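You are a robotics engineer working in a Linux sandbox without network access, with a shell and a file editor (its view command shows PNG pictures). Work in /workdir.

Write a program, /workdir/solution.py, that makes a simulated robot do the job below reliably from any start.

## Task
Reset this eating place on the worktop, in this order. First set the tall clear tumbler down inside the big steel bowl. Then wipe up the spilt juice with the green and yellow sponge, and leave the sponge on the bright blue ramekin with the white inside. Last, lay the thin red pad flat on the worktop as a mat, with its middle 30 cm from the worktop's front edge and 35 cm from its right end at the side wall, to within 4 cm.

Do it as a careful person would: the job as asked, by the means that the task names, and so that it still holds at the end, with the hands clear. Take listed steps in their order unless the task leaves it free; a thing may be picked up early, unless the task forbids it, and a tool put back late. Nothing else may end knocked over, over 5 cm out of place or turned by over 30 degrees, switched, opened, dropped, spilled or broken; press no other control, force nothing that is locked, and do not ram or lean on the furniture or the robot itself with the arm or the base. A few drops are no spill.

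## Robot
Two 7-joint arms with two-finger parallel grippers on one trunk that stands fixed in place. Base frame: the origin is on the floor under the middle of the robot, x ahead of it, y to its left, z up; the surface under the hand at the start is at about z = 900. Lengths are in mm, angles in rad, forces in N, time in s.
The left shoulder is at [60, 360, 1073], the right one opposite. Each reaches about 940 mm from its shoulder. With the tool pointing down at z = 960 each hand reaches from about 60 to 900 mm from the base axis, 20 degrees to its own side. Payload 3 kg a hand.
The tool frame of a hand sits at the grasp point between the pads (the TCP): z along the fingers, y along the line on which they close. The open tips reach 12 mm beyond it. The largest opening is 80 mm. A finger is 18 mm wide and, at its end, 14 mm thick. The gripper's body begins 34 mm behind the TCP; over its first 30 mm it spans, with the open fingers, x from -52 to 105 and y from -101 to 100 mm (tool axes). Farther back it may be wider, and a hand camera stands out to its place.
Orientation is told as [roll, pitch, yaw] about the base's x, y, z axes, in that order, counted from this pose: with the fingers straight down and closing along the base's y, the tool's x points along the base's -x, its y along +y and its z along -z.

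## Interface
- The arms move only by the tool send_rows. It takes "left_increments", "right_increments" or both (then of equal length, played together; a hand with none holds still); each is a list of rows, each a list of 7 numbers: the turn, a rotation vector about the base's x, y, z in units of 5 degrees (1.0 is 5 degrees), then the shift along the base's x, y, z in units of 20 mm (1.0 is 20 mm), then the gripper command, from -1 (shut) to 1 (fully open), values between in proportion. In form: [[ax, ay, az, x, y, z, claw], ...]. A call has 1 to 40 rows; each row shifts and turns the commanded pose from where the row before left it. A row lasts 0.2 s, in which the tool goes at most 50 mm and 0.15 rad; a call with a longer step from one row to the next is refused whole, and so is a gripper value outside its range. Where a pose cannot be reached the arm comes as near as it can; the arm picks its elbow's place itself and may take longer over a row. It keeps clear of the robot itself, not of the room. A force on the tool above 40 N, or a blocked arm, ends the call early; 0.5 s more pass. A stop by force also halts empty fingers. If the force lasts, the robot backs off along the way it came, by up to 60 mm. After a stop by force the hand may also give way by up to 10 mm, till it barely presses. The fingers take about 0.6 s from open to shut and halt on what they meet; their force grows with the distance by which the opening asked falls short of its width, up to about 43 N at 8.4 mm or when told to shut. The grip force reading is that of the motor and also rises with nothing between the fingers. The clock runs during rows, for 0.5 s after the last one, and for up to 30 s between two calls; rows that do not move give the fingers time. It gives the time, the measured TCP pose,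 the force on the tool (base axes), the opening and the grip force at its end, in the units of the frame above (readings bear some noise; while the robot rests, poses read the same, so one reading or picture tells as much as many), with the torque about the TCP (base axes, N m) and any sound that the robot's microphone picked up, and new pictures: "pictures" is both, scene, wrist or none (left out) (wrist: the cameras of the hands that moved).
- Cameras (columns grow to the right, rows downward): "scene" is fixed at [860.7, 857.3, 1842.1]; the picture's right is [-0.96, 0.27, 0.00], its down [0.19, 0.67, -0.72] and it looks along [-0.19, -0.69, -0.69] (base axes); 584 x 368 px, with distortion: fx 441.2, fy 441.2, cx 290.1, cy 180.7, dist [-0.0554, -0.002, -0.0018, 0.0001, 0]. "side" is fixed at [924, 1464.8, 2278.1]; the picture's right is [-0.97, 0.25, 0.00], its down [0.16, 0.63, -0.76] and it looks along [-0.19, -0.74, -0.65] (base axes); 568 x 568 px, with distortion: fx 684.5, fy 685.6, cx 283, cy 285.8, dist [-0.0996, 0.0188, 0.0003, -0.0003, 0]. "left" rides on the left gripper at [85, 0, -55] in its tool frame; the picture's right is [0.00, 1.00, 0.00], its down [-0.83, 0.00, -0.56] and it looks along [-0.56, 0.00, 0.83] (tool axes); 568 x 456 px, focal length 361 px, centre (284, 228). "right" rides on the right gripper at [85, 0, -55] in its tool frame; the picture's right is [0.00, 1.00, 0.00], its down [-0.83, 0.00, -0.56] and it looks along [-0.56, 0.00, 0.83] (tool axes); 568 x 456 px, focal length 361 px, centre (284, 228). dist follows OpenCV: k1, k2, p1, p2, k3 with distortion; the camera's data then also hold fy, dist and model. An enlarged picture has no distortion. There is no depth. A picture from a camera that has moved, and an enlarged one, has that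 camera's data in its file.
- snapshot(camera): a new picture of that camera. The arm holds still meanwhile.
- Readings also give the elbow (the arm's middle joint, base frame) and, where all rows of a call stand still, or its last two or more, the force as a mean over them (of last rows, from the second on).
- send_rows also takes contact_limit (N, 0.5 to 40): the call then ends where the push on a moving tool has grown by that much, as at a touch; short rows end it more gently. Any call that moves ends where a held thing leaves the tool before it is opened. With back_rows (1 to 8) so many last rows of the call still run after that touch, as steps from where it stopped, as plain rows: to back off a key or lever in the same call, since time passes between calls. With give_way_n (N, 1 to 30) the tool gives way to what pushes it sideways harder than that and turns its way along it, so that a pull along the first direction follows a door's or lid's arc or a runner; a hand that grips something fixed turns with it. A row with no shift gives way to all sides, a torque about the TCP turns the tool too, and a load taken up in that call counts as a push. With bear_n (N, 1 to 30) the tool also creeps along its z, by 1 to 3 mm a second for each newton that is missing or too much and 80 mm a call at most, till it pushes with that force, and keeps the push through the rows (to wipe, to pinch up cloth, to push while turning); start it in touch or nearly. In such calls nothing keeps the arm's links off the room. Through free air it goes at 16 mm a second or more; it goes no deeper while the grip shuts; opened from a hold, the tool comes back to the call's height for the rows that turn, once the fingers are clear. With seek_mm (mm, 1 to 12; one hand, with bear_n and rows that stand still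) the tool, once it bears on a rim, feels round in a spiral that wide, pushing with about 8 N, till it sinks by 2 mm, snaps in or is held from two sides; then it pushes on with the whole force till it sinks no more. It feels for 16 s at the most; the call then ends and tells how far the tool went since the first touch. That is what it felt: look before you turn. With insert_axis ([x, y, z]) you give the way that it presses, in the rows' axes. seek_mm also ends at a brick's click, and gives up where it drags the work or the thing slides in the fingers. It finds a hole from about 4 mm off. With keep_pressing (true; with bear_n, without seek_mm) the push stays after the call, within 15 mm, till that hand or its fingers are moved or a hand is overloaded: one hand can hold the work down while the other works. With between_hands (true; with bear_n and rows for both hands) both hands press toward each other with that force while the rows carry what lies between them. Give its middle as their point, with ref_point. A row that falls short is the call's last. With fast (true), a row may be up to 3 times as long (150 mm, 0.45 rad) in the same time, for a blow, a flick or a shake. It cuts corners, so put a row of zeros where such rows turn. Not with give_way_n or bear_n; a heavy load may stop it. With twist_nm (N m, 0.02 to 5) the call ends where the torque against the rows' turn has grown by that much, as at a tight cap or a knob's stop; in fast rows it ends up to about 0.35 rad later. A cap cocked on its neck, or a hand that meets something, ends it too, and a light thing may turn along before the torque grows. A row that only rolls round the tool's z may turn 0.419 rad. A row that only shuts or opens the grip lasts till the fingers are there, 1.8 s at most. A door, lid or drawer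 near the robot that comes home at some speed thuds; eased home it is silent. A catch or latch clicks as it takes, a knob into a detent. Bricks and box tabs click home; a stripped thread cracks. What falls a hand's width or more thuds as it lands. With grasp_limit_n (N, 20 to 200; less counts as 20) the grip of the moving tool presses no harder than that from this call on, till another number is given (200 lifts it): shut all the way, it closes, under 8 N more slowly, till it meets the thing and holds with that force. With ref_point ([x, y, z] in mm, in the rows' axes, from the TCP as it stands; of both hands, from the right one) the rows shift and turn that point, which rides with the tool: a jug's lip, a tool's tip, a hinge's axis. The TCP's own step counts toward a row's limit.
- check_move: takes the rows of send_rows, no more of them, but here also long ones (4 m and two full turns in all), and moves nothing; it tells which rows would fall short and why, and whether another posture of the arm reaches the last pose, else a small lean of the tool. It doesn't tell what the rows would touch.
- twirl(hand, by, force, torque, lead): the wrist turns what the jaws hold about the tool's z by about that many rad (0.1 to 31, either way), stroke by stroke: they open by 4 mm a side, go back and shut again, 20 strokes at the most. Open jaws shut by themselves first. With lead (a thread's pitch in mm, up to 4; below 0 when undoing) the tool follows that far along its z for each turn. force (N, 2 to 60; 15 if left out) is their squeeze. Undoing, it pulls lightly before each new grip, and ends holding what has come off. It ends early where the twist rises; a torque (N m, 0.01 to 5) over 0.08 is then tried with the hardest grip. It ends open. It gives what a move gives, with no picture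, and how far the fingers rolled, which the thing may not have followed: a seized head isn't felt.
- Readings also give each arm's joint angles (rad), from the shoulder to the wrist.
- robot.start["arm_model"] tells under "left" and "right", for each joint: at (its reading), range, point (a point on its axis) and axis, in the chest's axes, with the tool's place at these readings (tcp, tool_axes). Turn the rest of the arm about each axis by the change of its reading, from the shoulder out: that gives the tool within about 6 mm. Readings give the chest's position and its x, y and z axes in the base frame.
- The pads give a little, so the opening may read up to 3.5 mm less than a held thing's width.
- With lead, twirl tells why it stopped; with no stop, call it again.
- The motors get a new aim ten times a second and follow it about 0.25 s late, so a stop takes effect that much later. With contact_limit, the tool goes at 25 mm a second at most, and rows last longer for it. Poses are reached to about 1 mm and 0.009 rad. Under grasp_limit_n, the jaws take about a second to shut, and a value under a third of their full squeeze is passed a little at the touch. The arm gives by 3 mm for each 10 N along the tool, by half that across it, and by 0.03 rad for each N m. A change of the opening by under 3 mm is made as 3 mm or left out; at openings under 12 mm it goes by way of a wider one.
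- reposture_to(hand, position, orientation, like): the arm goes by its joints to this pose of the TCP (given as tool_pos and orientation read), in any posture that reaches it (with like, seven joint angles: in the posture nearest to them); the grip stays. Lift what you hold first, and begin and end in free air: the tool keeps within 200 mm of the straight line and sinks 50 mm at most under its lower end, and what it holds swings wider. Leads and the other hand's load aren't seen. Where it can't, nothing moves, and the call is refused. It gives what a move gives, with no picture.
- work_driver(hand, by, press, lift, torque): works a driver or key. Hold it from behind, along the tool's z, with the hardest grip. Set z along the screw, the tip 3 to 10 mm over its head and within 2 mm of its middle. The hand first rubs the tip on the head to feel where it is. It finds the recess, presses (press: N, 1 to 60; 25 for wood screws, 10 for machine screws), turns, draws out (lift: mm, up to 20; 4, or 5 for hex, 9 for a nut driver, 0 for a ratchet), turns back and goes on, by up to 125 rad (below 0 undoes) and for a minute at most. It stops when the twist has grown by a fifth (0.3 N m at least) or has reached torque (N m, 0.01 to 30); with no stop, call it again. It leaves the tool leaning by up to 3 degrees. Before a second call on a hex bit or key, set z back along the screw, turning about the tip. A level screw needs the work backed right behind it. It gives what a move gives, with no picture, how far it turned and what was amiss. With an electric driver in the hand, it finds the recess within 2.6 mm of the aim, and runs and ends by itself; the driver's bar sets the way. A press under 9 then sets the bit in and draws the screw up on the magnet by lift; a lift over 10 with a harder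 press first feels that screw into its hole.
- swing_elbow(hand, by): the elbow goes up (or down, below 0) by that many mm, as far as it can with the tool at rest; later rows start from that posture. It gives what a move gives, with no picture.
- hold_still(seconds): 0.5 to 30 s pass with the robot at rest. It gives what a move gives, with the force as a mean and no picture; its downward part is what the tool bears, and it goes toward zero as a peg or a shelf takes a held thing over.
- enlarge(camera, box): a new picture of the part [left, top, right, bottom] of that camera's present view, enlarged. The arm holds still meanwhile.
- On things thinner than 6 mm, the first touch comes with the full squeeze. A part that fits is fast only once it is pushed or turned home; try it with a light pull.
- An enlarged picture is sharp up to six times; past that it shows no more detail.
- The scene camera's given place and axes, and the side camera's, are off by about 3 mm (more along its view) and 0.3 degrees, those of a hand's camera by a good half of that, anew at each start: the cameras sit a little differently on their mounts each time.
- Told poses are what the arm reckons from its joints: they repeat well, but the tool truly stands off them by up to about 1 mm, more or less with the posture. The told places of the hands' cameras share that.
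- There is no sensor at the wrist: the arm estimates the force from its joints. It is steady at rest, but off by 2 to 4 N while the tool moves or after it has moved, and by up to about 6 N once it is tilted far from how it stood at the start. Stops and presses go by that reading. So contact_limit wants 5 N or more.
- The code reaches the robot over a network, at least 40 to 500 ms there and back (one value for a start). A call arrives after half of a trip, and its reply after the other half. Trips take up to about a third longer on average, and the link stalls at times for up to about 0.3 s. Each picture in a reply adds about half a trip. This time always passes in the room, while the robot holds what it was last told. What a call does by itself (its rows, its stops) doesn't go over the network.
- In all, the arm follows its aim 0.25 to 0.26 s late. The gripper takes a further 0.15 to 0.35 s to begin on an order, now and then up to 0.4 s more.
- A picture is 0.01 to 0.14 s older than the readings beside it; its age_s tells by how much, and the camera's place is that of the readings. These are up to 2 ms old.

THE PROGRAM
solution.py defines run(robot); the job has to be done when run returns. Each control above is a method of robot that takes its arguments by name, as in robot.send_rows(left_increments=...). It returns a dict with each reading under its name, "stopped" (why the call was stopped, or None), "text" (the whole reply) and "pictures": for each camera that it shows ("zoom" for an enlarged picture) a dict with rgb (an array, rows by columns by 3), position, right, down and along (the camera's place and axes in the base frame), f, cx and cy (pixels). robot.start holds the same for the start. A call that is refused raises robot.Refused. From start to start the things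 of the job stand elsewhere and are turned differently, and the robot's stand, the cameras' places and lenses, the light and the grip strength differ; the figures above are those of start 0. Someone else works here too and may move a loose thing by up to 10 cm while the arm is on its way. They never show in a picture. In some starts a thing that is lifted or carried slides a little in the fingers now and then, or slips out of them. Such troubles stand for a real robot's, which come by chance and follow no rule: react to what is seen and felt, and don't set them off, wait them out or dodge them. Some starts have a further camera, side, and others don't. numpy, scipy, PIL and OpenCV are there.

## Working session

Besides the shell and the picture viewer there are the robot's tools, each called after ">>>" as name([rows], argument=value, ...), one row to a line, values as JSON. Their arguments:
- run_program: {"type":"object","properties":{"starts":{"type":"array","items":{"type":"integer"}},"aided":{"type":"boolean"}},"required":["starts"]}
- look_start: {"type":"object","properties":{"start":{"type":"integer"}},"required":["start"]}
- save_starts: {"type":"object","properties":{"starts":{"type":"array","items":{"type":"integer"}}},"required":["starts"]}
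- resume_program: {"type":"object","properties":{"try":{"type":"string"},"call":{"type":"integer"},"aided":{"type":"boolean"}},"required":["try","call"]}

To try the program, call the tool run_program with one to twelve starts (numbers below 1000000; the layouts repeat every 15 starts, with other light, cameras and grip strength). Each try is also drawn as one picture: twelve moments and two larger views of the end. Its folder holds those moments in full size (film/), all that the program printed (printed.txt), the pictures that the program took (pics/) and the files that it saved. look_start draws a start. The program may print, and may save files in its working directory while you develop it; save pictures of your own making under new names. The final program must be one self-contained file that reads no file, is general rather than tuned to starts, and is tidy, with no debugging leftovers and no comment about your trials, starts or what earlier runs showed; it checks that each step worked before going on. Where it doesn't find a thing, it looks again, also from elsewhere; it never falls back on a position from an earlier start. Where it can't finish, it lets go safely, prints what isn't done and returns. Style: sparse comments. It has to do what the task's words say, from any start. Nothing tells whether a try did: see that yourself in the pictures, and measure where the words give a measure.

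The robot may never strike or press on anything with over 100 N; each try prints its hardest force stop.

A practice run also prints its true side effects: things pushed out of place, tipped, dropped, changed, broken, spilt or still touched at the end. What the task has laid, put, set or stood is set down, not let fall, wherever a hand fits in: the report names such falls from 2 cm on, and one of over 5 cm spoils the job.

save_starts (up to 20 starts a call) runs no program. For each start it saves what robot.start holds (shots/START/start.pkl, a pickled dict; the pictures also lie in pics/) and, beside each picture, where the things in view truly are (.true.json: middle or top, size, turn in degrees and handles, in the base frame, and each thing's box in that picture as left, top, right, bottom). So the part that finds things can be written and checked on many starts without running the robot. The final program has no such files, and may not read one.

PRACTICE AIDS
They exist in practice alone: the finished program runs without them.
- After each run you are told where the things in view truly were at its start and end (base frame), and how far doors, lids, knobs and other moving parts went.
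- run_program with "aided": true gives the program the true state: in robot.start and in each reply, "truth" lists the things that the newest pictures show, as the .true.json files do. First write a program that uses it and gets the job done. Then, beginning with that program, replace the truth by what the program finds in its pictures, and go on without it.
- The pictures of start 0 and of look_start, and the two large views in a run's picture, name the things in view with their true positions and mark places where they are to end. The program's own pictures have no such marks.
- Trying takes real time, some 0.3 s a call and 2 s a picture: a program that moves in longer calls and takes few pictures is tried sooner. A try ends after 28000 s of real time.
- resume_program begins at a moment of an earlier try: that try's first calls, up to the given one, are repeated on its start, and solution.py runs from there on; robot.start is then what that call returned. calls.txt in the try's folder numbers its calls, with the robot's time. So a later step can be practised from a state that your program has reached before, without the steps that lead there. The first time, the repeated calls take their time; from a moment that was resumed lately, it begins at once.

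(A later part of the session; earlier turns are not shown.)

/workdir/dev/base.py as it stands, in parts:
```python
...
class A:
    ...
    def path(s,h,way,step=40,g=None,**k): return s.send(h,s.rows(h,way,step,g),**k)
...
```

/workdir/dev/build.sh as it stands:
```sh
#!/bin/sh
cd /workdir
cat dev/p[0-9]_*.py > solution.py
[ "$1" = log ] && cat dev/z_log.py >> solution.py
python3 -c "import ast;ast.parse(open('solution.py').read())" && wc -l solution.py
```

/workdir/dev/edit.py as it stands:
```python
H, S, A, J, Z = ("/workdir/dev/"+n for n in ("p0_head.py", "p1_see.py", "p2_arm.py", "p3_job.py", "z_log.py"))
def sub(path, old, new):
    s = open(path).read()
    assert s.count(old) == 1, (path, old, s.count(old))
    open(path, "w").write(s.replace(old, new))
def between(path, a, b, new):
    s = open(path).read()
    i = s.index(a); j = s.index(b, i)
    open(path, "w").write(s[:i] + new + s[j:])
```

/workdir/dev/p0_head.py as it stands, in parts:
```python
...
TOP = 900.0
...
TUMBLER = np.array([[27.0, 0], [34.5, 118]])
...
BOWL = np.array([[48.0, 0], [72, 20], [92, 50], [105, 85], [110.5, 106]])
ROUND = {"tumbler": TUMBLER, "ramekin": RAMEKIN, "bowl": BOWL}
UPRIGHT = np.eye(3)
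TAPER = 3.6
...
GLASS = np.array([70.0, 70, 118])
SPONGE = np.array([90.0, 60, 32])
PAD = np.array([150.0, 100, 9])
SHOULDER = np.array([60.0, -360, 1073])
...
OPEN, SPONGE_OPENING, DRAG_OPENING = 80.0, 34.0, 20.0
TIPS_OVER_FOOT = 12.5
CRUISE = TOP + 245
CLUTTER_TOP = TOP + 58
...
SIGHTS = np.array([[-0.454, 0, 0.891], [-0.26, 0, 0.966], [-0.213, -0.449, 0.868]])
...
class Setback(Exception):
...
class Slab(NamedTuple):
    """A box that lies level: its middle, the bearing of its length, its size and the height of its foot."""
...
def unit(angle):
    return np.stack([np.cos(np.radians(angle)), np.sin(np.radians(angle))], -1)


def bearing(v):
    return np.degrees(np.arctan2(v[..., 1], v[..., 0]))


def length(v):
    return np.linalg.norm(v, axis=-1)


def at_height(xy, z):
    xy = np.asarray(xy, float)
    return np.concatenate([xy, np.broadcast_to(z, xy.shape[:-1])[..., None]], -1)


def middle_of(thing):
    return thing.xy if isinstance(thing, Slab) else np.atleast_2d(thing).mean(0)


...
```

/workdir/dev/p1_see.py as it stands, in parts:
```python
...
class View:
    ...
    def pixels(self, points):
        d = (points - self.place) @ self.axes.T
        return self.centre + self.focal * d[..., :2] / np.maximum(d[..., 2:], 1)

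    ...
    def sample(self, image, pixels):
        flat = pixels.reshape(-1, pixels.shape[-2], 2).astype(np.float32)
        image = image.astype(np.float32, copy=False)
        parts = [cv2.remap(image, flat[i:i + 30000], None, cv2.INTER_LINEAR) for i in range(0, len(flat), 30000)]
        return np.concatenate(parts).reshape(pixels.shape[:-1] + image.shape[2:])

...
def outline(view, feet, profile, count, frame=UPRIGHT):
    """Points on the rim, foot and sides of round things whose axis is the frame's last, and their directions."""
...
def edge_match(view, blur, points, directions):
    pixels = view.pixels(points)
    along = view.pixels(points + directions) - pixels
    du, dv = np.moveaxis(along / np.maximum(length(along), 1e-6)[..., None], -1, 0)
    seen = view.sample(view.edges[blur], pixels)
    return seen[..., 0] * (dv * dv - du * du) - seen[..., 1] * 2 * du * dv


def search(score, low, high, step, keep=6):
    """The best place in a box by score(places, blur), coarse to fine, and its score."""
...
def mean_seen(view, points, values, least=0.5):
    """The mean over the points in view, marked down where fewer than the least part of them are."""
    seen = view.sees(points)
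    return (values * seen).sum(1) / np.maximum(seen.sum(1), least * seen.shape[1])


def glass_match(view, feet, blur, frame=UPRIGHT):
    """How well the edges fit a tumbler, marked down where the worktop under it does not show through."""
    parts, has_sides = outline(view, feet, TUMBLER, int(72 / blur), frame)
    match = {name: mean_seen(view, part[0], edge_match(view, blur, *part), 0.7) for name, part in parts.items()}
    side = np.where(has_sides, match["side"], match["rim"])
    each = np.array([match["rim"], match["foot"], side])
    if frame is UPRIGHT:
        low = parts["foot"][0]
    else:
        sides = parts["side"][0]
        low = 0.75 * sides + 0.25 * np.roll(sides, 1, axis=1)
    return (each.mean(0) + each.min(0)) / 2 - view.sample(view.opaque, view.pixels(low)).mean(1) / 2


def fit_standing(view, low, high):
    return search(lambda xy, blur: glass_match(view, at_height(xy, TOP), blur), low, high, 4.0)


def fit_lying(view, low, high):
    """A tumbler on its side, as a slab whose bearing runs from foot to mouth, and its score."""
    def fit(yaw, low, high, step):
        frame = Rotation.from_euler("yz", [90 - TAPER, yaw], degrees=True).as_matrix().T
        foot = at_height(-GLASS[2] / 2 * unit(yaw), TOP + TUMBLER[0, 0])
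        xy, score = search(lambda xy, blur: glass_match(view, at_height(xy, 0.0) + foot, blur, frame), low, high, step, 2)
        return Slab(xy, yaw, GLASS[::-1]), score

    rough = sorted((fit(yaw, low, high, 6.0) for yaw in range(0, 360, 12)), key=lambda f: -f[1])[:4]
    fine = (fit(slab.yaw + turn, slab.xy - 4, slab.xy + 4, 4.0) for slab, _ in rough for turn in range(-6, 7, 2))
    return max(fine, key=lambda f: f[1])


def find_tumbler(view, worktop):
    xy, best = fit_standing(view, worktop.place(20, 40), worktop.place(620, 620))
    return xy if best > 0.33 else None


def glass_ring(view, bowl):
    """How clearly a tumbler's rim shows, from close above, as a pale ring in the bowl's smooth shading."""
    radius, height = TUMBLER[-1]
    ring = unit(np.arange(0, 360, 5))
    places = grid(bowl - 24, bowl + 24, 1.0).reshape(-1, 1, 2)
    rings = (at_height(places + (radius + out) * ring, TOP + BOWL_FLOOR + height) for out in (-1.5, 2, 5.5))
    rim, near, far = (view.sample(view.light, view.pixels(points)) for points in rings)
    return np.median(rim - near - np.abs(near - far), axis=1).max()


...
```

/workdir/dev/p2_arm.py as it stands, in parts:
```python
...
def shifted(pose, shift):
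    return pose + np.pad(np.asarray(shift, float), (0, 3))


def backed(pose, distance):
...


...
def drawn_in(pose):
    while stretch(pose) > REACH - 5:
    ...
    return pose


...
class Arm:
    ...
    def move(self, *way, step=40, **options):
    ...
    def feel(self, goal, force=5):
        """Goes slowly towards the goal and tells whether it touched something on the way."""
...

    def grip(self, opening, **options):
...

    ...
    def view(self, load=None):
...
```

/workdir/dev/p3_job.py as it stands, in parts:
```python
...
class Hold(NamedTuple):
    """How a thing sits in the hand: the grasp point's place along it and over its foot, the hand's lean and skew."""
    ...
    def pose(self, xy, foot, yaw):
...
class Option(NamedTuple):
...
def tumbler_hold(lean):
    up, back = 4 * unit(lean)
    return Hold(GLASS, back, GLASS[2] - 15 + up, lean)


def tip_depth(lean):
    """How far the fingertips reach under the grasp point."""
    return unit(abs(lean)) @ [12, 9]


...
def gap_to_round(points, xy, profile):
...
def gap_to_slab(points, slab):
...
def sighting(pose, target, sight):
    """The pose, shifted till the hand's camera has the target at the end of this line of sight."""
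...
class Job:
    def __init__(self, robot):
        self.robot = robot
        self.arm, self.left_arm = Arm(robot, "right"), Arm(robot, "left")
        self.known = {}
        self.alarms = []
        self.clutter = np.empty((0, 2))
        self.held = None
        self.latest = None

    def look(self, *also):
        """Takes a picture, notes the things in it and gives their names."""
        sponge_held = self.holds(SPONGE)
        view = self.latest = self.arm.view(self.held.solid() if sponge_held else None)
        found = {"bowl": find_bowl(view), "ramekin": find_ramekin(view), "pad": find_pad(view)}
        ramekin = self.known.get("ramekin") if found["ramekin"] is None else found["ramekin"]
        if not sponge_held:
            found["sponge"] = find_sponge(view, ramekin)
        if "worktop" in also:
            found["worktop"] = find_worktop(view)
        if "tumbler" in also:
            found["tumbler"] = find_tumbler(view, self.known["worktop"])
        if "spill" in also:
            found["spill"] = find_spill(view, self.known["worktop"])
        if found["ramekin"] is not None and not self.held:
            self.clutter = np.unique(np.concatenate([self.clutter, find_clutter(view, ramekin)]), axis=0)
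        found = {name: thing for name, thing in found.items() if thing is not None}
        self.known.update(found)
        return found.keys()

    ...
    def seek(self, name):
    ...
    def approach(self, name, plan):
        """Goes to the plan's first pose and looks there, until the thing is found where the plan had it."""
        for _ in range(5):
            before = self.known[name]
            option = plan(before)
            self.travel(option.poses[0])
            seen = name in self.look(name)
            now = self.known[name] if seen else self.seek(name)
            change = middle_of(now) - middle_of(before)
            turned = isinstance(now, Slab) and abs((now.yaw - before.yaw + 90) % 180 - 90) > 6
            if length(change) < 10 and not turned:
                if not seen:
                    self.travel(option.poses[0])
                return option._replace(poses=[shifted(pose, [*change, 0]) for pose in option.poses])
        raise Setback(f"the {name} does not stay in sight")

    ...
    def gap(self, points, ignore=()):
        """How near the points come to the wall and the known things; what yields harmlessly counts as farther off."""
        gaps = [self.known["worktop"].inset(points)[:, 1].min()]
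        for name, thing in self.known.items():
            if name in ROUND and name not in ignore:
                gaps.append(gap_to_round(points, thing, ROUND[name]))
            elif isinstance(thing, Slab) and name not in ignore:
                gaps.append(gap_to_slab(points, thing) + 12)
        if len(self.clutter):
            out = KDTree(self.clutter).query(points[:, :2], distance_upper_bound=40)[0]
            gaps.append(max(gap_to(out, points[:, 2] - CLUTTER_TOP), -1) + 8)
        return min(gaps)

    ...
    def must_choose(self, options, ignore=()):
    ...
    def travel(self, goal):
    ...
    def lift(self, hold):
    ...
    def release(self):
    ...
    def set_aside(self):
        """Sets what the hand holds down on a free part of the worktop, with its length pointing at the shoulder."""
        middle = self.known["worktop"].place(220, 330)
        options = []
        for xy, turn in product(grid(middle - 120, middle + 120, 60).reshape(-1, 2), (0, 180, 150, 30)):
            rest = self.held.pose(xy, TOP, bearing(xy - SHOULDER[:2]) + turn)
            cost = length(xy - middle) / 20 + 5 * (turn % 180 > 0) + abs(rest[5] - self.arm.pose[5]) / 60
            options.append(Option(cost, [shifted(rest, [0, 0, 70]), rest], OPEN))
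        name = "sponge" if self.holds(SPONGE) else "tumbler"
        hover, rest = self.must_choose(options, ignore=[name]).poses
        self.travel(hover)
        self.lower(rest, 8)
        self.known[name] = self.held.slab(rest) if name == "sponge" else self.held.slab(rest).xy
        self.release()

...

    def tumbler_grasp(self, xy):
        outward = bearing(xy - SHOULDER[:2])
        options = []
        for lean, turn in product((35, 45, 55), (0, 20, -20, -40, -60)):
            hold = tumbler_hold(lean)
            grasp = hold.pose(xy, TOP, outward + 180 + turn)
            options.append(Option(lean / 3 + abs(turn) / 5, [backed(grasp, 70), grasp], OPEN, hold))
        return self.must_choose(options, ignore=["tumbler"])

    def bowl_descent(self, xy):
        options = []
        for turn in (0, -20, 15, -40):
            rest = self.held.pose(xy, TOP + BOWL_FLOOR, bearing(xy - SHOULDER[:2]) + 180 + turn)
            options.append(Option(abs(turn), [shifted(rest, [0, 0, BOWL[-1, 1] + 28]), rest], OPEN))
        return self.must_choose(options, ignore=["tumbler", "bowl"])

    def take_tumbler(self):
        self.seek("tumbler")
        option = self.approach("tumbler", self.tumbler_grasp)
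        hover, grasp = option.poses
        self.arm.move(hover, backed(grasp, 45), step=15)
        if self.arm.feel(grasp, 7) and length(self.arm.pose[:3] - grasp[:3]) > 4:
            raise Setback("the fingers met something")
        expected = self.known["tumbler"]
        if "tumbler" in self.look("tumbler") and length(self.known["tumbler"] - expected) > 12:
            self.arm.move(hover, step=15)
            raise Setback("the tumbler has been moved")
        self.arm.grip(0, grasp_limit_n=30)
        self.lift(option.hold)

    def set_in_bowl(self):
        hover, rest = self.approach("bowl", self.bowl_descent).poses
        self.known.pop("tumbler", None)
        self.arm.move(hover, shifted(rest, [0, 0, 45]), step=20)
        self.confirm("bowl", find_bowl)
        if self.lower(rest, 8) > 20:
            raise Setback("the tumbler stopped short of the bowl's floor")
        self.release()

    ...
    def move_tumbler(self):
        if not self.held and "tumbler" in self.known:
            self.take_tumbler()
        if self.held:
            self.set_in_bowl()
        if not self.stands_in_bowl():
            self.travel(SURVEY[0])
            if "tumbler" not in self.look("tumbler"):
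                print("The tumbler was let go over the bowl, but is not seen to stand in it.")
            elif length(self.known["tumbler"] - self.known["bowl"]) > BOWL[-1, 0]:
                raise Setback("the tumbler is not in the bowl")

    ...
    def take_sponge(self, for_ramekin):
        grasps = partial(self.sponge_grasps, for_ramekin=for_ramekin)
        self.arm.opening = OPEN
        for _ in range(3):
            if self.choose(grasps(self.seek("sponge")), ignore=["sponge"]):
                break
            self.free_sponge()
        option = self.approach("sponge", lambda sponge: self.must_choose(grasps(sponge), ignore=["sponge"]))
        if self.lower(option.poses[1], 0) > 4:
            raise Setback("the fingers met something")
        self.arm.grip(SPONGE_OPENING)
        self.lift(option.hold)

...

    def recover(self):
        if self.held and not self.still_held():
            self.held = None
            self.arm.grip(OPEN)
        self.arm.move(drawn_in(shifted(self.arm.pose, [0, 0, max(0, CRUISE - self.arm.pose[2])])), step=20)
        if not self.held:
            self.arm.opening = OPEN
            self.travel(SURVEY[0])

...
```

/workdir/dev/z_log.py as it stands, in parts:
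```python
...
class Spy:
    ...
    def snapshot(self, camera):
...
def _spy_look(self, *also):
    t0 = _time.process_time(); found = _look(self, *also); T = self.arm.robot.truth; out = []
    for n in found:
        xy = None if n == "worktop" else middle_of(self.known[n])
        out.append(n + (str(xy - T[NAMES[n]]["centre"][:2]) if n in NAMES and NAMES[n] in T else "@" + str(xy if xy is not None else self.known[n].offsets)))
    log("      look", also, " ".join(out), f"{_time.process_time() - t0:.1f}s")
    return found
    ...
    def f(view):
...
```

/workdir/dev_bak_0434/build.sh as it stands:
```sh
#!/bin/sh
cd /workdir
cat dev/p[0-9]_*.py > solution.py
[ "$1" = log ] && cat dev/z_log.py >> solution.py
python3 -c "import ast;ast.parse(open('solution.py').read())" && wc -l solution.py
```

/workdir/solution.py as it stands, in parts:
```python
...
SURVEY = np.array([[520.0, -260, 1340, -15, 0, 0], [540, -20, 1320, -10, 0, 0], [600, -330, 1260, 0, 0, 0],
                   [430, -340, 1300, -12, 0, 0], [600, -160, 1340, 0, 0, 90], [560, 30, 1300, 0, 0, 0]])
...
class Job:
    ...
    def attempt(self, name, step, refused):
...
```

```bash
cd /workdir && cat > /tmp/e3.py <<'EOF'
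import sys; sys.path.insert(0,'/workdir/dev')
from edit import *
between(S, "def glass_match(", "def glass_ring(", '''def glass_match(view, feet, blur, frame=UPRIGHT):
    """How well the edges fit a tumbler, marked down where the worktop under it does not show through."""
    parts, has_sides = outline(view, feet, TUMBLER, int(72 / blur), frame)
    match = {name: mean_seen(view, part[0], edge_match(view, blur, *part), 0.7) for name, part in parts.items()}
    each = np.array([match["rim"], match["foot"], np.where(has_sides, match["side"], match["rim"])])
    sides = parts["side"][0]
    base = parts["foot"][0] if frame is UPRIGHT else 0.75 * sides + 0.25 * np.roll(sides, 1, axis=1)
    return (each.mean(0) + each.min(0) - view.sample(view.opaque, view.pixels(base)).mean(1)) / 2


def fit_lying(view, low, high):
    """A tumbler on its side, as a slab whose bearing runs from foot to mouth, and its score."""
    def fit(yaw, *box):
        frame = Rotation.from_euler("yz", [90 - TAPER, yaw], degrees=True).as_matrix().T
        foot = at_height(-GLASS[2] / 2 * unit(yaw), TOP + TUMBLER[0, 0])
        xy, score = search(lambda xy, blur: glass_match(view, foot + at_height(xy, 0.0), blur, frame), *box, keep=2)
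        return Slab(xy, yaw, GLASS[::-1]), score

    rough = sorted((fit(yaw, low, high, 6.0) for yaw in range(0, 360, 12)), key=lambda f: -f[1])[:4]
    fine = (fit(slab.yaw + turn, slab.xy - 4, slab.xy + 4, 4.0) for slab, _ in rough for turn in range(-6, 7, 2))
    return max(fine, key=lambda f: f[1])


def find_tumbler(view, worktop, ramekin, may_lie):
    """Where the tumbler stands or, as a slab, how it lies."""
    def score(xy, blur):
        return glass_match(view, at_height(xy, TOP), blur) - (ramekin is not None and length(xy - ramekin) < 72)

    low, high = worktop.place(20, 40), worktop.place(620, 620)
    xy, standing = search(score, low, high, 4.0)
    slab, lying = fit_lying(view, low, high) if may_lie and standing < 0.5 else (None, 0)
    if lying > max(standing, 0.27):
        return slab
    return xy if standing > 0.33 else None


''')
sub(J, '''def tip_depth(lean):''', '''def standing_grasps(xy):
    for lean, turn in product((35, 45, 55), (0, 20, -20, -40, -60)):
        hold = tumbler_hold(lean)
        grasp = hold.pose(xy, TOP, bearing(xy - SHOULDER[:2]) + 180 + turn)
        yield Option(lean / 3 + abs(turn) / 5, [backed(grasp, 70), grasp], OPEN, hold)


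def lying_grasps(slab):
    """Grasps of a tumbler on its side, each with the hold that it becomes as the hand tips the tumbler upright."""
    for lean in (-35, -45, -55, -65, 55, 65, 75, 85):
        tipped = Hold(slab.size, GLASS[2] / 2 - UNDER_RIM, 33.5, lean - np.sign(lean) * (90 - TAPER), 180 * (lean > 0))
        grasp = backed(tipped.pose(slab.xy, TOP, slab.yaw), 4)
        hover = drawn_in(sighting(grasp, at_height(slab.xy, TOP + 30), 280 * SIGHTS[0]))
        yield Option(abs(abs(lean) - 45) / 3, [hover, backed(grasp, 70), grasp], OPEN, tumbler_hold(lean))


def moved(before, now):
    if isinstance(now, Slab) != isinstance(before, Slab) or length(middle_of(now) - middle_of(before)) >= 10:
        return True
    if not isinstance(now, Slab):
        return False
    period = 180 if now.size is SPONGE or now.size is PAD else 360
    return abs((now.yaw - before.yaw + period / 2) % period - period / 2) > 6


def tip_depth(lean):''')
sub(J, "GLASS[2] - 15 + up", "GLASS[2] - UNDER_RIM + up")
sub(H, "TIPS_OVER_FOOT = 12.5\n", "TIPS_OVER_FOOT, UNDER_RIM = 12.5, 15.0\n")
sub(J, '''        self.latest = None

''', '''        self.latest = None
        self.had_setback = False

''')
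sub(J, 'find_tumbler(view, self.known["worktop"])', 'find_tumbler(view, self.known["worktop"], ramekin, may_lie=self.had_setback)')
sub(J, '''            change = middle_of(now) - middle_of(before)
            turned = isinstance(now, Slab) and abs((now.yaw - before.yaw + 90) % 180 - 90) > 6
            if length(change) < 10 and not turned:
                if not seen:
                    self.travel(option.poses[0])
                return option._replace(poses=[shifted(pose, [*change, 0]) for pose in option.poses])
''', '''            if not moved(before, now):
                if not seen:
                    self.travel(option.poses[0])
                change = at_height(middle_of(now) - middle_of(before), 0.0)
                return option._replace(poses=[shifted(pose, change) for pose in option.poses])
''')
sub(J, '''            if name in ROUND and name not in ignore:
                gaps.append(gap_to_round(points, thing, ROUND[name]))
            elif isinstance(thing, Slab) and name not in ignore:
                gaps.append(gap_to_slab(points, thing) + 12)
''', '''            if isinstance(thing, Slab) and name not in ignore:
                gaps.append(gap_to_slab(points, thing) + 12)
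            elif name in ROUND and name not in ignore:
                gaps.append(gap_to_round(points, thing, ROUND[name]))
''')
sub(J, '''        """Sets what the hand holds down on a free part of the worktop, with its length pointing at the shoulder."""''',
'''        """Sets what the hand holds down on a free, dry part of the worktop, its length pointing at the shoulder."""''')
sub(J, '''            options.append(Option(cost, [shifted(rest, [0, 0, 70]), rest], OPEN))
        name =''', '''            wet = length(self.known["spill"] - xy).min() < 60
            options.append(Option(cost + 20 * wet, [shifted(rest, [0, 0, 70]), rest], OPEN))
        name =''')
between(J, "    def tumbler_grasp(", "    def bowl_descent(", '''    def tumbler_grasp(self, place):
        grasps = lying_grasps if isinstance(place, Slab) else standing_grasps
        return self.must_choose(list(grasps(place)), ignore=["tumbler"])

''')
between(J, "    def take_tumbler(", "    def set_in_bowl(", '''    def take_tumbler(self):
        self.seek("tumbler")
        option = self.approach("tumbler", self.tumbler_grasp)
        hover, grasp = option.poses[-2:]
        self.arm.move(hover, backed(grasp, 45), step=15)
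        if self.arm.feel(grasp, 7) and length(self.arm.pose[:3] - grasp[:3]) > 4:
            raise Setback("the fingers met something")
        place = self.known["tumbler"]
        if not isinstance(place, Slab) and "tumbler" in self.look("tumbler"):
            if length(middle_of(self.known["tumbler"]) - place) > 12:
                self.arm.move(hover, step=15)
                raise Setback("the tumbler has been moved")
        self.known["tumbler"] = place
        self.arm.grip(0, grasp_limit_n=30)
        if self.arm.width < 62:
            self.release()
            raise Setback("the fingers did not close on the tumbler's rim")
        self.lift(option.hold)

''')
sub(J, '''        if not self.held and "tumbler" in self.known:
            self.take_tumbler()
        if self.held:
''', '''        for _ in range(3):
            if not self.held and "tumbler" in self.known:
                self.take_tumbler()
            if isinstance(self.known.get("tumbler"), Slab):
                self.set_aside()
                self.seek("spill")
        if self.held:
''')
sub(J, 'elif length(self.known["tumbler"] - self.known["bowl"]) > BOWL[-1, 0]:', 'elif length(middle_of(self.known["tumbler"]) - self.known["bowl"]) > BOWL[-1, 0]:')
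sub(J, '''    def recover(self):
''', '''    def recover(self):
        self.had_setback = True
''')
sub(Z, '''out.append(n + (str(''', '''out.append(n + (f"(yaw {self.known[n].yaw})" if n == "tumbler" and isinstance(self.known[n], Slab) else "") + (str(''')
EOF
python3 /tmp/e3.py && sh dev/build.sh log
```

```text
1235 solution.py
```

>>> run_program(starts=[158,160], aided=true)

```text
start 158: the program ran to its end; ended at 265 s after 137 calls; force stops 0; side effects: none; picture: runs/030_start158/film.png
truly, at the start (base frame, mm): cut glass tumbler middle [811.0, -203.0, 959.0], turned -128.0 degrees; steel mixing bowl middle [530.0, 170.0, 953.0], turned -90.0 degrees; sponge middle [535.0, 6.0, 916.0]; ramekin middle [700.0, 20.0, 923.0], turned -90.0 degrees; scouring pad middle [484.0, -248.0, 905.0], turned 3.0 degrees; right end of the worktop top [965.0, -320.0, 900.0], turned -90.0 degrees; oil bottle cap middle [820.0, 285.0, 1113.0], turned -80.0 degrees; yellow egg separator middle [720.0, 138.0, 944.0], turned -115.0 degrees; clean floral bowl middle [730.0, 160.0, 928.0], turned -90.0 degrees; salt pot middle [700.0, 285.0, 920.0], turned -90.0 degrees; oil bottle middle [820.0, 285.0, 1009.0], turned -80.0 degrees; lemon juice jug middle [715.0, 395.0, 940.0], turned 110.0 degrees
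truly, at the end (base frame, mm): cut glass tumbler middle [531.0, 168.0, 962.0], turned -91.0 degrees; steel mixing bowl middle [530.0, 170.0, 953.0], turned -90.0 degrees; sponge middle [702.0, 15.0, 962.0]; ramekin middle [700.0, 20.0, 923.0], turned -90.0 degrees; scouring pad middle [699.0, -193.0, 905.0], turned 3.0 degrees; right end of the worktop top [965.0, -320.0, 900.0], turned -90.0 degrees
truly, parts that move: dial turns from 0 (shut) to 355 (open) degrees: 0 at the start, 0 to 0 on the way, 0 at the end; kitchen scale tare button slides from 0 (shut) to 2 (open) mm: -0 at the start, -0 to -0 on the way, -0 at the end
All done.

start 160: the program ran to its end; ended at 238 s after 122 calls; force stops 0; side effects: none; picture: runs/030_start160/film.png
truly, at the start (base frame, mm): cut glass tumbler middle [778.0, -183.0, 959.0], turned -123.0 degrees; steel mixing bowl middle [562.0, 175.0, 953.0], turned -90.0 degrees; sponge middle [571.0, -15.0, 916.0]; ramekin middle [750.0, 20.0, 923.0], turned -90.0 degrees; scouring pad middle [555.0, -437.0, 905.0], turned -32.0 degrees; right end of the worktop top [1015.0, -320.0, 900.0], turned -90.0 degrees; yellow egg separator middle [770.0, 138.0, 944.0], turned -115.0 degrees; clean floral bowl middle [780.0, 160.0, 928.0], turned -90.0 degrees; oil bottle cap middle [870.0, 285.0, 1113.0], turned -80.0 degrees; salt pot middle [750.0, 285.0, 920.0], turned -90.0 degrees
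truly, at the end (base frame, mm): cut glass tumbler middle [560.0, 175.0, 962.0], turned -90.0 degrees; steel mixing bowl middle [562.0, 175.0, 953.0], turned -90.0 degrees; sponge middle [751.0, 14.0, 962.0]; ramekin middle [750.0, 20.0, 923.0], turned -90.0 degrees; scouring pad middle [748.0, -195.0, 905.0], turned -32.0 degrees; right end of the worktop top [1015.0, -320.0, 900.0], turned -90.0 degrees
truly, parts that move: dial turns from 0 (shut) to 355 (open) degrees: 0 at the start, 0 to 0 on the way, 0 at the end; kitchen scale tare button slides from 0 (shut) to 2 (open) mm: -0 at the start, -0 to -0 on the way, -0 at the end
All done.
```

```bash
cd /workdir && grep -n '!!\|truth moved cut' runs/030_start1*/log.txt | cut -c1-200; sed -n 26,34p runs/026_start158/calls.txt | cut -c1-150;  sed -n 26,34p runs/026_start160/calls.txt | cut -c1-150; cat dev/r1.py
```

```text
runs/030_start158/log.txt:35:      truth moved cut glass tumbler [811.0, -203.0, 959.0] -> [811.0, -203.0, 989.0] tilt 0
runs/030_start158/log.txt:40:      truth moved cut glass tumbler [811.0, -203.0, 989.0] -> [747.0, -120.0, 1098.0] tilt 1
runs/030_start158/log.txt:43:      truth moved cut glass tumbler [747.0, -121.0, 1098.0] -> [607.0, 65.0, 1097.0] tilt 2
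runs/030_start158/log.txt:46:      truth moved cut glass tumbler [607.0, 65.0, 1098.0] -> [530.0, 169.0, 1097.0] tilt 0
runs/030_start158/log.txt:50:      truth moved cut glass tumbler [530.0, 169.0, 1097.0] -> [530.0, 167.0, 1009.0] tilt 1
runs/030_start158/log.txt:55:      truth moved cut glass tumbler [530.0, 167.0, 1009.0] -> [529.0, 169.0, 985.0] tilt 0
runs/030_start158/log.txt:57:      truth moved cut glass tumbler [529.0, 169.0, 985.0] -> [531.0, 169.0, 963.0] tilt 0
runs/030_start160/log.txt:35:      truth moved cut glass tumbler [778.0, -183.0, 959.0] -> [777.0, -183.0, 989.0] tilt 0
runs/030_start160/log.txt:40:      truth moved cut glass tumbler [777.0, -183.0, 989.0] -> [719.0, -89.0, 1098.0] tilt 1
runs/030_start160/log.txt:42:      truth moved cut glass tumbler [719.0, -89.0, 1098.0] -> [588.0, 126.0, 1098.0] tilt 1
runs/030_start160/log.txt:45:      truth moved cut glass tumbler [588.0, 126.0, 1098.0] -> [560.0, 174.0, 1097.0] tilt 0
runs/030_start160/log.txt:49:      truth moved cut glass tumbler [560.0, 174.0, 1097.0] -> [560.0, 175.0, 1008.0] tilt 0
runs/030_start160/log.txt:54:      truth moved cut glass tumbler [560.0, 175.0, 1008.0] -> [559.0, 175.0, 985.0] tilt 0
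runs/030_start160/log.txt:56:      truth moved cut glass tumbler [559.0, 175.0, 985.0] -> [560.0, 176.0, 963.0] tilt 0
26 47.9 s hold_still
27 48.3 s check_move
28 50.5 s send_rows
29 51.9 s hold_still
30 53.6 s send_rows
31 54.7 s send_rows
32 57.4 s send_rows
33 60.1 s send_rows
34 62.8 s send_rows
26 49.9 s hold_still
27 50.2 s check_move
28 52.5 s send_rows
29 53.9 s hold_still
30 55.5 s send_rows
31 56.7 s send_rows
32 59.4 s send_rows
33 62.0 s send_rows
34 64.7 s send_rows


def run(robot):
    spy = Spy(robot)
    spy.start = dict(robot.start, pictures={**robot.snapshot(camera="right")["pictures"], **robot.snapshot(camera="left")["pictures"]})
    job = Job(spy)
    job.seek("worktop"); job.travel(SURVEY[1]); job.look()
    for name, step in (("park", job.park_sponge), ("pad", job.lay_pad), ("clear", job.withdraw)):
        print(name, job.attempt(name, step, robot.Refused))
```

```bash
cd /workdir && cat > dev/r4.py <<'EOF'


def run(robot):
    spy = Spy(robot)
    spy.start = dict(robot.start, pictures={**robot.snapshot(camera="right")["pictures"], **robot.snapshot(camera="left")["pictures"]})
    job = Job(spy); was = job.arm.pose[:2] + [20, -20]
    job.recover(); job.seek("worktop"); job.look("spill"); job.travel(SURVEY[1]); job.look()
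    job.known["tumbler"] = was
    for name, step in (("tumbler", job.move_tumbler), ("wipe", job.wipe_juice), ("park", job.park_sponge), ("pad", job.lay_pad), ("clear", job.withdraw)):
        ok = job.attempt(name, step, robot.Refused); print(name, ok)
        if not ok: break
EOF
sh dev/build.sh log && cat dev/r4.py >> solution.py
```

```text
1235 solution.py
```

>>> resume_program(try="026_start158", call=31, aided=true)

```text
start 158: the program ran to its end; ended at 478 s after 196 calls; force stops 0; side effects: none; picture: runs/031_start158/film.png
truly, at the start (base frame, mm): cut glass tumbler middle [811.0, -203.0, 959.0], turned -128.0 degrees; steel mixing bowl middle [530.0, 170.0, 953.0], turned -90.0 degrees; sponge middle [535.0, 6.0, 916.0]; ramekin middle [700.0, 20.0, 923.0], turned -90.0 degrees; scouring pad middle [484.0, -248.0, 905.0], turned 3.0 degrees; right end of the worktop top [965.0, -320.0, 900.0], turned -90.0 degrees; oil bottle cap middle [820.0, 285.0, 1113.0], turned -80.0 degrees; yellow egg separator middle [720.0, 138.0, 944.0], turned -115.0 degrees; clean floral bowl middle [730.0, 160.0, 928.0], turned -90.0 degrees; salt pot middle [700.0, 285.0, 920.0], turned -90.0 degrees; oil bottle middle [820.0, 285.0, 1009.0], turned -80.0 degrees; lemon juice jug middle [715.0, 395.0, 940.0], turned 110.0 degrees
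truly, at the end (base frame, mm): cut glass tumbler middle [531.0, 169.0, 962.0], turned -108.0 degrees; steel mixing bowl middle [530.0, 170.0, 953.0], turned -90.0 degrees; sponge middle [700.0, 15.0, 962.0]; ramekin middle [700.0, 20.0, 923.0], turned -90.0 degrees; scouring pad middle [698.0, -193.0, 905.0], turned 3.0 degrees; right end of the worktop top [965.0, -320.0, 900.0], turned -90.0 degrees
truly, parts that move: dial turns from 0 (shut) to 355 (open) degrees: 0 at the start, 0 to 0 on the way, 0 at the end; kitchen scale tare button slides from 0 (shut) to 2 (open) mm: -0 at the start, -0 to -0 on the way, -0 at the end
tumbler True
wipe True
park True
pad True
clear True
```

>>> resume_program(try="026_start160", call=31, aided=true)

```text
start 160: the program ran to its end; ended at 426 s after 165 calls; force stops 0; side effects: none; picture: runs/032_start160/film.png
truly, at the start (base frame, mm): cut glass tumbler middle [778.0, -183.0, 959.0], turned -123.0 degrees; steel mixing bowl middle [562.0, 175.0, 953.0], turned -90.0 degrees; sponge middle [571.0, -15.0, 916.0]; ramekin middle [750.0, 20.0, 923.0], turned -90.0 degrees; scouring pad middle [555.0, -437.0, 905.0], turned -32.0 degrees; right end of the worktop top [1015.0, -320.0, 900.0], turned -90.0 degrees; yellow egg separator middle [770.0, 138.0, 944.0], turned -115.0 degrees; clean floral bowl middle [780.0, 160.0, 928.0], turned -90.0 degrees; oil bottle cap middle [870.0, 285.0, 1113.0], turned -80.0 degrees; salt pot middle [750.0, 285.0, 920.0], turned -90.0 degrees
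truly, at the end (base frame, mm): cut glass tumbler middle [560.0, 177.0, 962.0], turned 152.0 degrees; steel mixing bowl middle [562.0, 175.0, 953.0], turned -90.0 degrees; sponge middle [753.0, 20.0, 962.0]; ramekin middle [749.0, 28.0, 923.0], turned -92.0 degrees; scouring pad middle [748.0, -196.0, 905.0], turned -32.0 degrees; right end of the worktop top [1015.0, -320.0, 900.0], turned -90.0 degrees
truly, parts that move: dial turns from 0 (shut) to 355 (open) degrees: 0 at the start, 0 to 0 on the way, 0 at the end; kitchen scale tare button slides from 0 (shut) to 2 (open) mm: -0 at the start, -0 to -0 on the way, -0 at the end
tumbler True
wipe: stopped in row 4 (right hand): the held thing left the tool; the commanded pose is now the measured one
wipe True
park True
pad True
clear True
```

```bash
cd /workdir && for r in 031_start158 032_start160; do echo "#### $r"; awk '/== tumbler/{f=1} /== wipe/{f=0} f' runs/$r/log.txt | grep -v " check \| repo \|picture" | grep -v "rows [0-9]* {} .* w 80.0\|rows [0-9]* {} .* w 79.9" | sed 's/np.float64//g; s/ el \[.*q3 [-0-9.]*//' | cut -c1-200 | head -48; done
```

```text
#### 031_start158
== tumbler
      look ('tumbler',) ramekin[1.8 0.4] tumbler(yaw 104)[ 0.5 -1.2] 10.6s
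      choose 8 (13.3, array([772.8, -51.4, 937.5,   0.3,  -1.4, -76. ]), 80.0, ((3.984778792366982), (103.34862297099063), 85, 0.0), 'gap', (32.3)) 0.0s
      look ('tumbler',) tumbler(yaw 104)[-0.2 -0.7] 10.5s
 21 t=117.9 r rows 12 {'contact_limit': 7} [772.0, -50.0, 937.6] [  0.  -1. -76.] F [2.0, -0.7, 1.8] w 80.0 gf 0.0  
 22 t=119.6 r rows 1 {'grasp_limit_n': 30} [772.1, -50.7, 937.1] [  0.  -2. -76.] F [1.5, -1.2, 0.6] w 67.8 gf 27.3  
 23 still F [1.5, -1.3, 0.8] M [0.05, 0.16, -0.05] w 67.8 gf 27.6
 24 t=122.7 r rows 4 {} [771.9, -50.7, 967.1] [  0.  -1. -76.] F [4.3, 0.2, -0.8] w 67.6 gf 25.9  
      truth moved cut glass tumbler [783.0, -93.0, 932.0] -> [784.0, -89.0, 945.0] tilt 68
 25 still F [4.6, -0.2, -0.9] M [0.03, 0.39, -0.11] w 67.6 gf 26.7
      choose 100 ((13.1), array([ 678.5, -270.5, 1003.3,   78.8,  -31.8,  158.1]), 80.0, None, 'gap', (25.3)) 0.2s
 33 t=130.0 r rows 9 {} [729.1, -72.8, 1144.7] [  1.  -3. -71.] F [2.2, -0.6, -0.9] w 67.3 gf 25.2  
      truth moved cut glass tumbler [784.0, -89.0, 945.0] -> [740.0, -98.0, 1108.0] tilt 49
 34 t=132.7 r rows 9 {} [718.9, -113.9, 1144.8] [ -0. -20. -24.] F [2.7, -0.7, -3.2] w 67.3 gf 24.5  
      truth moved cut glass tumbler [740.0, -98.0, 1108.0] -> [753.0, -128.0, 1117.0] tilt 65
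 35 t=135.4 r rows 9 {} [708.1, -154.5, 1145.6] [-27. -24.  29.] F [0.4, -0.8, -2.5] w 67.2 gf 25.1  
      truth moved cut glass tumbler [753.0, -128.0, 1117.0] -> [732.0, -167.0, 1103.0] tilt 45
 36 t=138.2 r rows 9 {} [697.9, -194.1, 1145.1] [-53.   2.  69.] F [0.8, -1.0, -1.3] w 67.0 gf 23.5  
      truth moved cut glass tumbler [732.0, -167.0, 1103.0] -> [732.0, -216.0, 1116.0] tilt 54
 37 t=140.9 r rows 9 {} [687.2, -234.7, 1144.4] [-61.  45.  89.] F [2.5, -2.4, -2.3] w 67.0 gf 23.3  
      truth moved cut glass tumbler [732.0, -216.0, 1116.0] -> [726.0, -241.0, 1120.0] tilt 48
 38 t=143.6 r rows 9 {} [678.3, -270.4, 1121.2] [ -3.  85. 155.] F [2.1, -1.4, 0.5] w 66.8 gf 23.0  
      truth moved cut glass tumbler [726.0, -241.0, 1120.0] -> [716.0, -285.0, 1101.0] tilt 46
 39 t=144.9 r rows 2 {} [678.3, -270.4, 1074.2] [  3.  85. 161.] F [1.9, -3.0, -2.9] w 66.9 gf 23.8  
      truth moved cut glass tumbler [716.0, -285.0, 1101.0] -> [715.0, -285.0, 1053.0] tilt 45
 40 t=146.4 r rows 3 {} [678.9, -270.4, 1024.7] [ -3.  85. 156.] F [0.9, -0.4, -2.1] w 66.8 gf 23.2  
      truth moved cut glass tumbler [715.0, -285.0, 1053.0] -> [716.0, -285.0, 1003.0] tilt 45
 41 t=148.9 r rows 8 {'contact_limit': 5} [678.1, -270.8, 995.1] [ -0.  85. 158.] F [1.8, -1.9, -1.4] w 66.8 gf 23.6  
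      truth moved cut glass tumbler [716.0, -285.0, 1003.0] -> [715.0, -286.0, 974.0] tilt 45
 42 t=150.2 r rows 1 {} [677.9, -270.6, 995.5] [ -1.  85. 157.] F [0.9, -0.7, -0.9] w 79.8 gf 0.1  
      truth moved cut glass tumbler [715.0, -286.0, 974.0] -> [691.0, -277.0, 940.0] tilt 75
 43 t=152.1 r rows 5 {} [614.0, -244.2, 1001.2] [ -1.  85. 157.] F [3.2, -4.6, -0.6] w 79.8 gf 0.2  
      truth moved cut glass tumbler [691.0, -277.0, 940.0] -> [685.0, -268.0, 932.0] tilt 87
 44 t=154.8 r rows 9 {} [636.2, -231.3, 1159.7] [  0.  57. 158.] F [1.5, -1.3, -0.8] w 79.8 gf 0.1  
 46 t=159.0 r rows 9 {} [682.3, -204.7, 1189.1] [  0.   0. 158.] F [1.5, -1.2, 0.2] w 79.8 gf 0.1  
      look ('spill',) ramekin[-1.2 -0.2] pad[1.6 0.6] sponge[0.7 0.3] spill@[ 620.9 -175.9] 0.7s
 48 t=162.6 r rows 7 {} [742.3, -295.7, 1188.7] [  0.   0. 158.] F [0.0, -0.1, -0.3] w 79.8 gf 0.1  
      look ('tumbler',) ramekin[ 1.2 -0.4] pad[-0.2 -0.1] tumbler(yaw 158)[-1.9  2. ] 9.9s
      choose 8 (0.0, array([ 639.9, -248.5,  936.5,   38.4,  -15.5,  158. ]), 80.0, ((-2.82842712474619), (105.82842712474618), -45, 0.0), 'gap', (37.9)) 0.0s
 51 t=176.3 r rows 9 {} [592.5, -229.7, 1103.7] [ -1.  41. 158.] F [1.4, -2.3, -0.1] w 79.8 gf 0.0  
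      look ('tumbler',) tumbler(yaw 158)[-0.7  0.2] 10.6s
 53 t=190.1 r rows 9 {} [606.8, -236.5, 980.3] [ -0.  41. 158.] F [1.3, 0.7, -0.9] w 79.8 gf 0.0  
 54 t=191.2 r rows 1 {} [612.7, -238.7, 969.9] [ -0.  41. 158.] F [0.0, -1.4, 0.0] w 79.8 gf 0.1  
 55 t=194.7 r rows 12 {'contact_limit': 7} [641.7, -250.8, 936.2] [  0.  42. 158.] F [1.1, -1.0, 0.0] w 79.8 gf 0.1  
 56 t=196.6 r rows 1 {'grasp_limit_n': 30} [641.6, -251.0, 936.4] [  0.  42. 158.] F [1.8, -1.4, 0.9] w 68.8 gf 26.6  
 57 still F [1.6, -1.3, 0.9] M [0.1, 0.06, -0.09] w 68.8 gf 27.3
 58 t=199.7 r rows 4 {} [641.7, -251.1, 966.1] [  0.  41. 158.] F [2.4, 0.0, -1.2] w 69.0 gf 27.4  
      truth moved cut glass tumbler [684.0, -268.0, 931.0] -> [681.0, -267.0, 944.0] tilt 70
#### 032_start160
== tumbler
      look ('tumbler',) ramekin[-0.  -1.3] 9.6s
      look ('tumbler',) ramekin[-0.2 -1.1] sponge[ 0.9 -1.2] tumbler(yaw 294)[-1.2  6.6] 10.2s
      choose 8 (0.0, array([ 651.7, -165.1,  936.5,  -16.8,   37.8,  -66. ]), 80.0, ((-2.82842712474619), (105.82842712474618), -45, 0.0), 'gap', (37.9)) 0.0s
      look ('tumbler',) ramekin[-2.3  0.2] sponge[-0.8  0. ] tumbler(yaw 118)[-1.9  1.1] 10.0s
      choose 8 (3.3, array([610.5, -87.2, 936.9,  14.7, -27.7, 118. ]), 80.0, ((-3.276608177155967), (105.29430574540419), -55, 0.0), 'gap', (11.8)) 0.1s
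      look ('tumbler',) ramekin[ 1.2 -0.3] sponge[ 1.5 -0.3] tumbler(yaw 120)[-0.9 -0.4] 9.7s
 33 t=157.8 r rows 12 {'contact_limit': 7} [611.3, -88.3, 937.4] [  0.  31. 118.] F [-0.4, 0.5, 1.0] w 79.9 gf 0.1  
 34 t=159.9 r rows 1 {'grasp_limit_n': 30} [611.3, -88.3, 937.5] [  0.  31. 118.] F [-0.4, 0.5, 1.0] w 68.1 gf 28.2  
 35 still F [-0.4, 0.6, 1.0] M [-0.25, -0.15, 0.1] w 68.1 gf 28.0
 36 t=162.9 r rows 4 {} [611.2, -88.5, 967.4] [  0.  31. 118.] F [-0.6, -0.6, -2.8] w 68.1 gf 27.9  
      truth moved cut glass tumbler [634.0, -129.0, 932.0] -> [634.0, -129.0, 961.0] tilt 86
 37 still F [-0.6, -0.6, -2.8] M [0.2, -0.26, -0.12] w 68.1 gf 28.0
      choose 100 ((5.4), array([ 613.4, -273.7, 1005.3,  -54.3,   -8.5,  188.9]), 80.0, None, 'gap', (43.9)) 0.0s
 39 t=167.4 r rows 9 {} [609.3, -97.3, 1144.9] [  5.  29. 122.] F [-0.1, 1.3, -0.7] w 68.1 gf 27.6  
      truth moved cut glass tumbler [634.0, -129.0, 961.0] -> [633.0, -137.0, 1137.0] tilt 84
 40 t=170.1 r rows 9 {} [598.8, -178.9, 1145.6] [ 25.  -7. 150.] F [-0.8, 0.3, -3.4] w 68.1 gf 27.7  
      truth moved cut glass tumbler [633.0, -137.0, 1137.0] -> [622.0, -206.0, 1114.0] tilt 51
 41 t=172.8 r rows 9 {} [586.3, -260.5, 1144.9] [ 11. -47. 177.] F [-1.3, -1.5, -1.8] w 68.1 gf 28.0  
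      truth moved cut glass tumbler [622.0, -206.0, 1114.0] -> [590.0, -266.0, 1098.0] tilt 9
 42 t=174.8 r rows 5 {} [613.9, -273.2, 1075.2] [   0.  -56. -171.] F [0.5, 0.1, -0.9] w 68.1 gf 27.5  
      truth moved cut glass tumbler [590.0, -266.0, 1098.0] -> [611.0, -273.0, 1028.0] tilt 1
 43 t=176.3 r rows 3 {} [613.5, -274.0, 1027.5] [  -0.  -55. -171.] F [0.7, -0.6, 0.7] w 68.1 gf 28.1  
      truth moved cut glass tumbler [611.0, -273.0, 1028.0] -> [611.0, -274.0, 981.0] tilt 1
 44 t=178.8 r rows 8 {'contact_limit': 5} [613.0, -273.9, 1006.7] [  -0.  -55. -171.] F [0.2, 0.6, 0.0] w 68.1 gf 27.7 stopped in row 8 (right hand): the force on the tool changed by as much as was as
      truth moved cut glass tumbler [611.0, -274.0, 981.0] -> [610.0, -274.0, 960.0] tilt 1
      look ('spill',) ramekin[-0.3  2.1] pad[3.2 5. ] sponge[ 1.1 -0. ] spill@[ 664.9 -170.7] 0.9s
      look ('tumbler',) pad[1.7 3.8] sponge[0.6 0.2] tumbler[-0.7  1.1] 11.7s
      choose 15 (11.7, array([ 607. , -271.3, 1006.3,   34.5,    5.6,  189.2]), 80.0, ((2.294305745404184), (106.27660817715596), 35, 0.0), 'gap', (115.3)) 0.0s
      look ('tumbler',) tumbler[0.6 1.1] 1.4s
 57 t=213.2 r rows 12 {'contact_limit': 7} [608.6, -271.2, 1005.7] [   0.   35. -171.] F [-2.3, -0.7, -0.6] w 79.9 gf 0.1  
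      look ('tumbler',) tumbler[1.3 0.4] 11.3s
 59 t=226.6 r rows 1 {'grasp_limit_n': 30} [608.7, -271.3, 1005.7] [   0.   35. -171.] F [-1.9, -0.1, -0.6] w 68.1 gf 28.1  
 60 still F [-2.3, 0.9, -0.6] M [-0.07, -0.26, 0.15] w 68.1 gf 28.3
 61 t=229.8 r rows 4 {} [608.6, -272.3, 1035.6] [   0.   35. -171.] F [-1.0, -0.1, -2.2] w 68.1 gf 28.4  
      truth moved cut glass tumbler [610.0, -272.0, 959.0] -> [610.0, -273.0, 989.0] tilt 0
 62 still F [-1.0, 0.1, -2.1] M [-0.03, -0.23, 0.07] w 68.1 gf 28.0
      choose 4 (0, array([ 558.4,  171.3, 1010.3,   23.9,   25.5,  226.8]), 80.0, None, 'gap', (81.2)) 0.0s
 64 t=234.4 r rows 9 {} [597.3, -173.0, 1145.2] [   0.   34. -162.] F [-1.4, -1.3, -2.5] w 68.1 gf 28.5  
      truth moved cut glass tumbler [610.0, -273.0, 989.0] -> [598.0, -174.0, 1099.0] tilt 2
 65 t=237.1 r rows 9 {} [572.5, 47.1, 1144.8] [   0.   33. -143.] F [-0.4, -1.6, -1.3] w 68.1 gf 27.7  
      truth moved cut glass tumbler [598.0, -174.0, 1099.0] -> [573.0, 46.0, 1098.0] tilt 2
 67 t=240.7 r rows 6 {} [558.6, 170.7, 1143.8] [   0.   35. -133.] F [-1.0, -0.3, -3.5] w 67.3 gf 26.6  
      truth moved cut glass tumbler [573.0, 47.0, 1098.0] -> [561.0, 172.0, 1098.0] tilt 0
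      look ('bowl',) bowl[-1.7  1. ] ramekin[-0.5  2.4] 0.7s
 70 t=245.5 r rows 6 {} [558.9, 173.9, 1054.9] [   0.   35. -133.] F [-1.6, 0.7, -3.4] w 67.3 gf 26.9  
      truth moved cut glass tumbler [560.0, 173.0, 1098.0] -> [561.0, 176.0, 1009.0] tilt 0
      confirm bowl [ 7. -4.] 0.47
```

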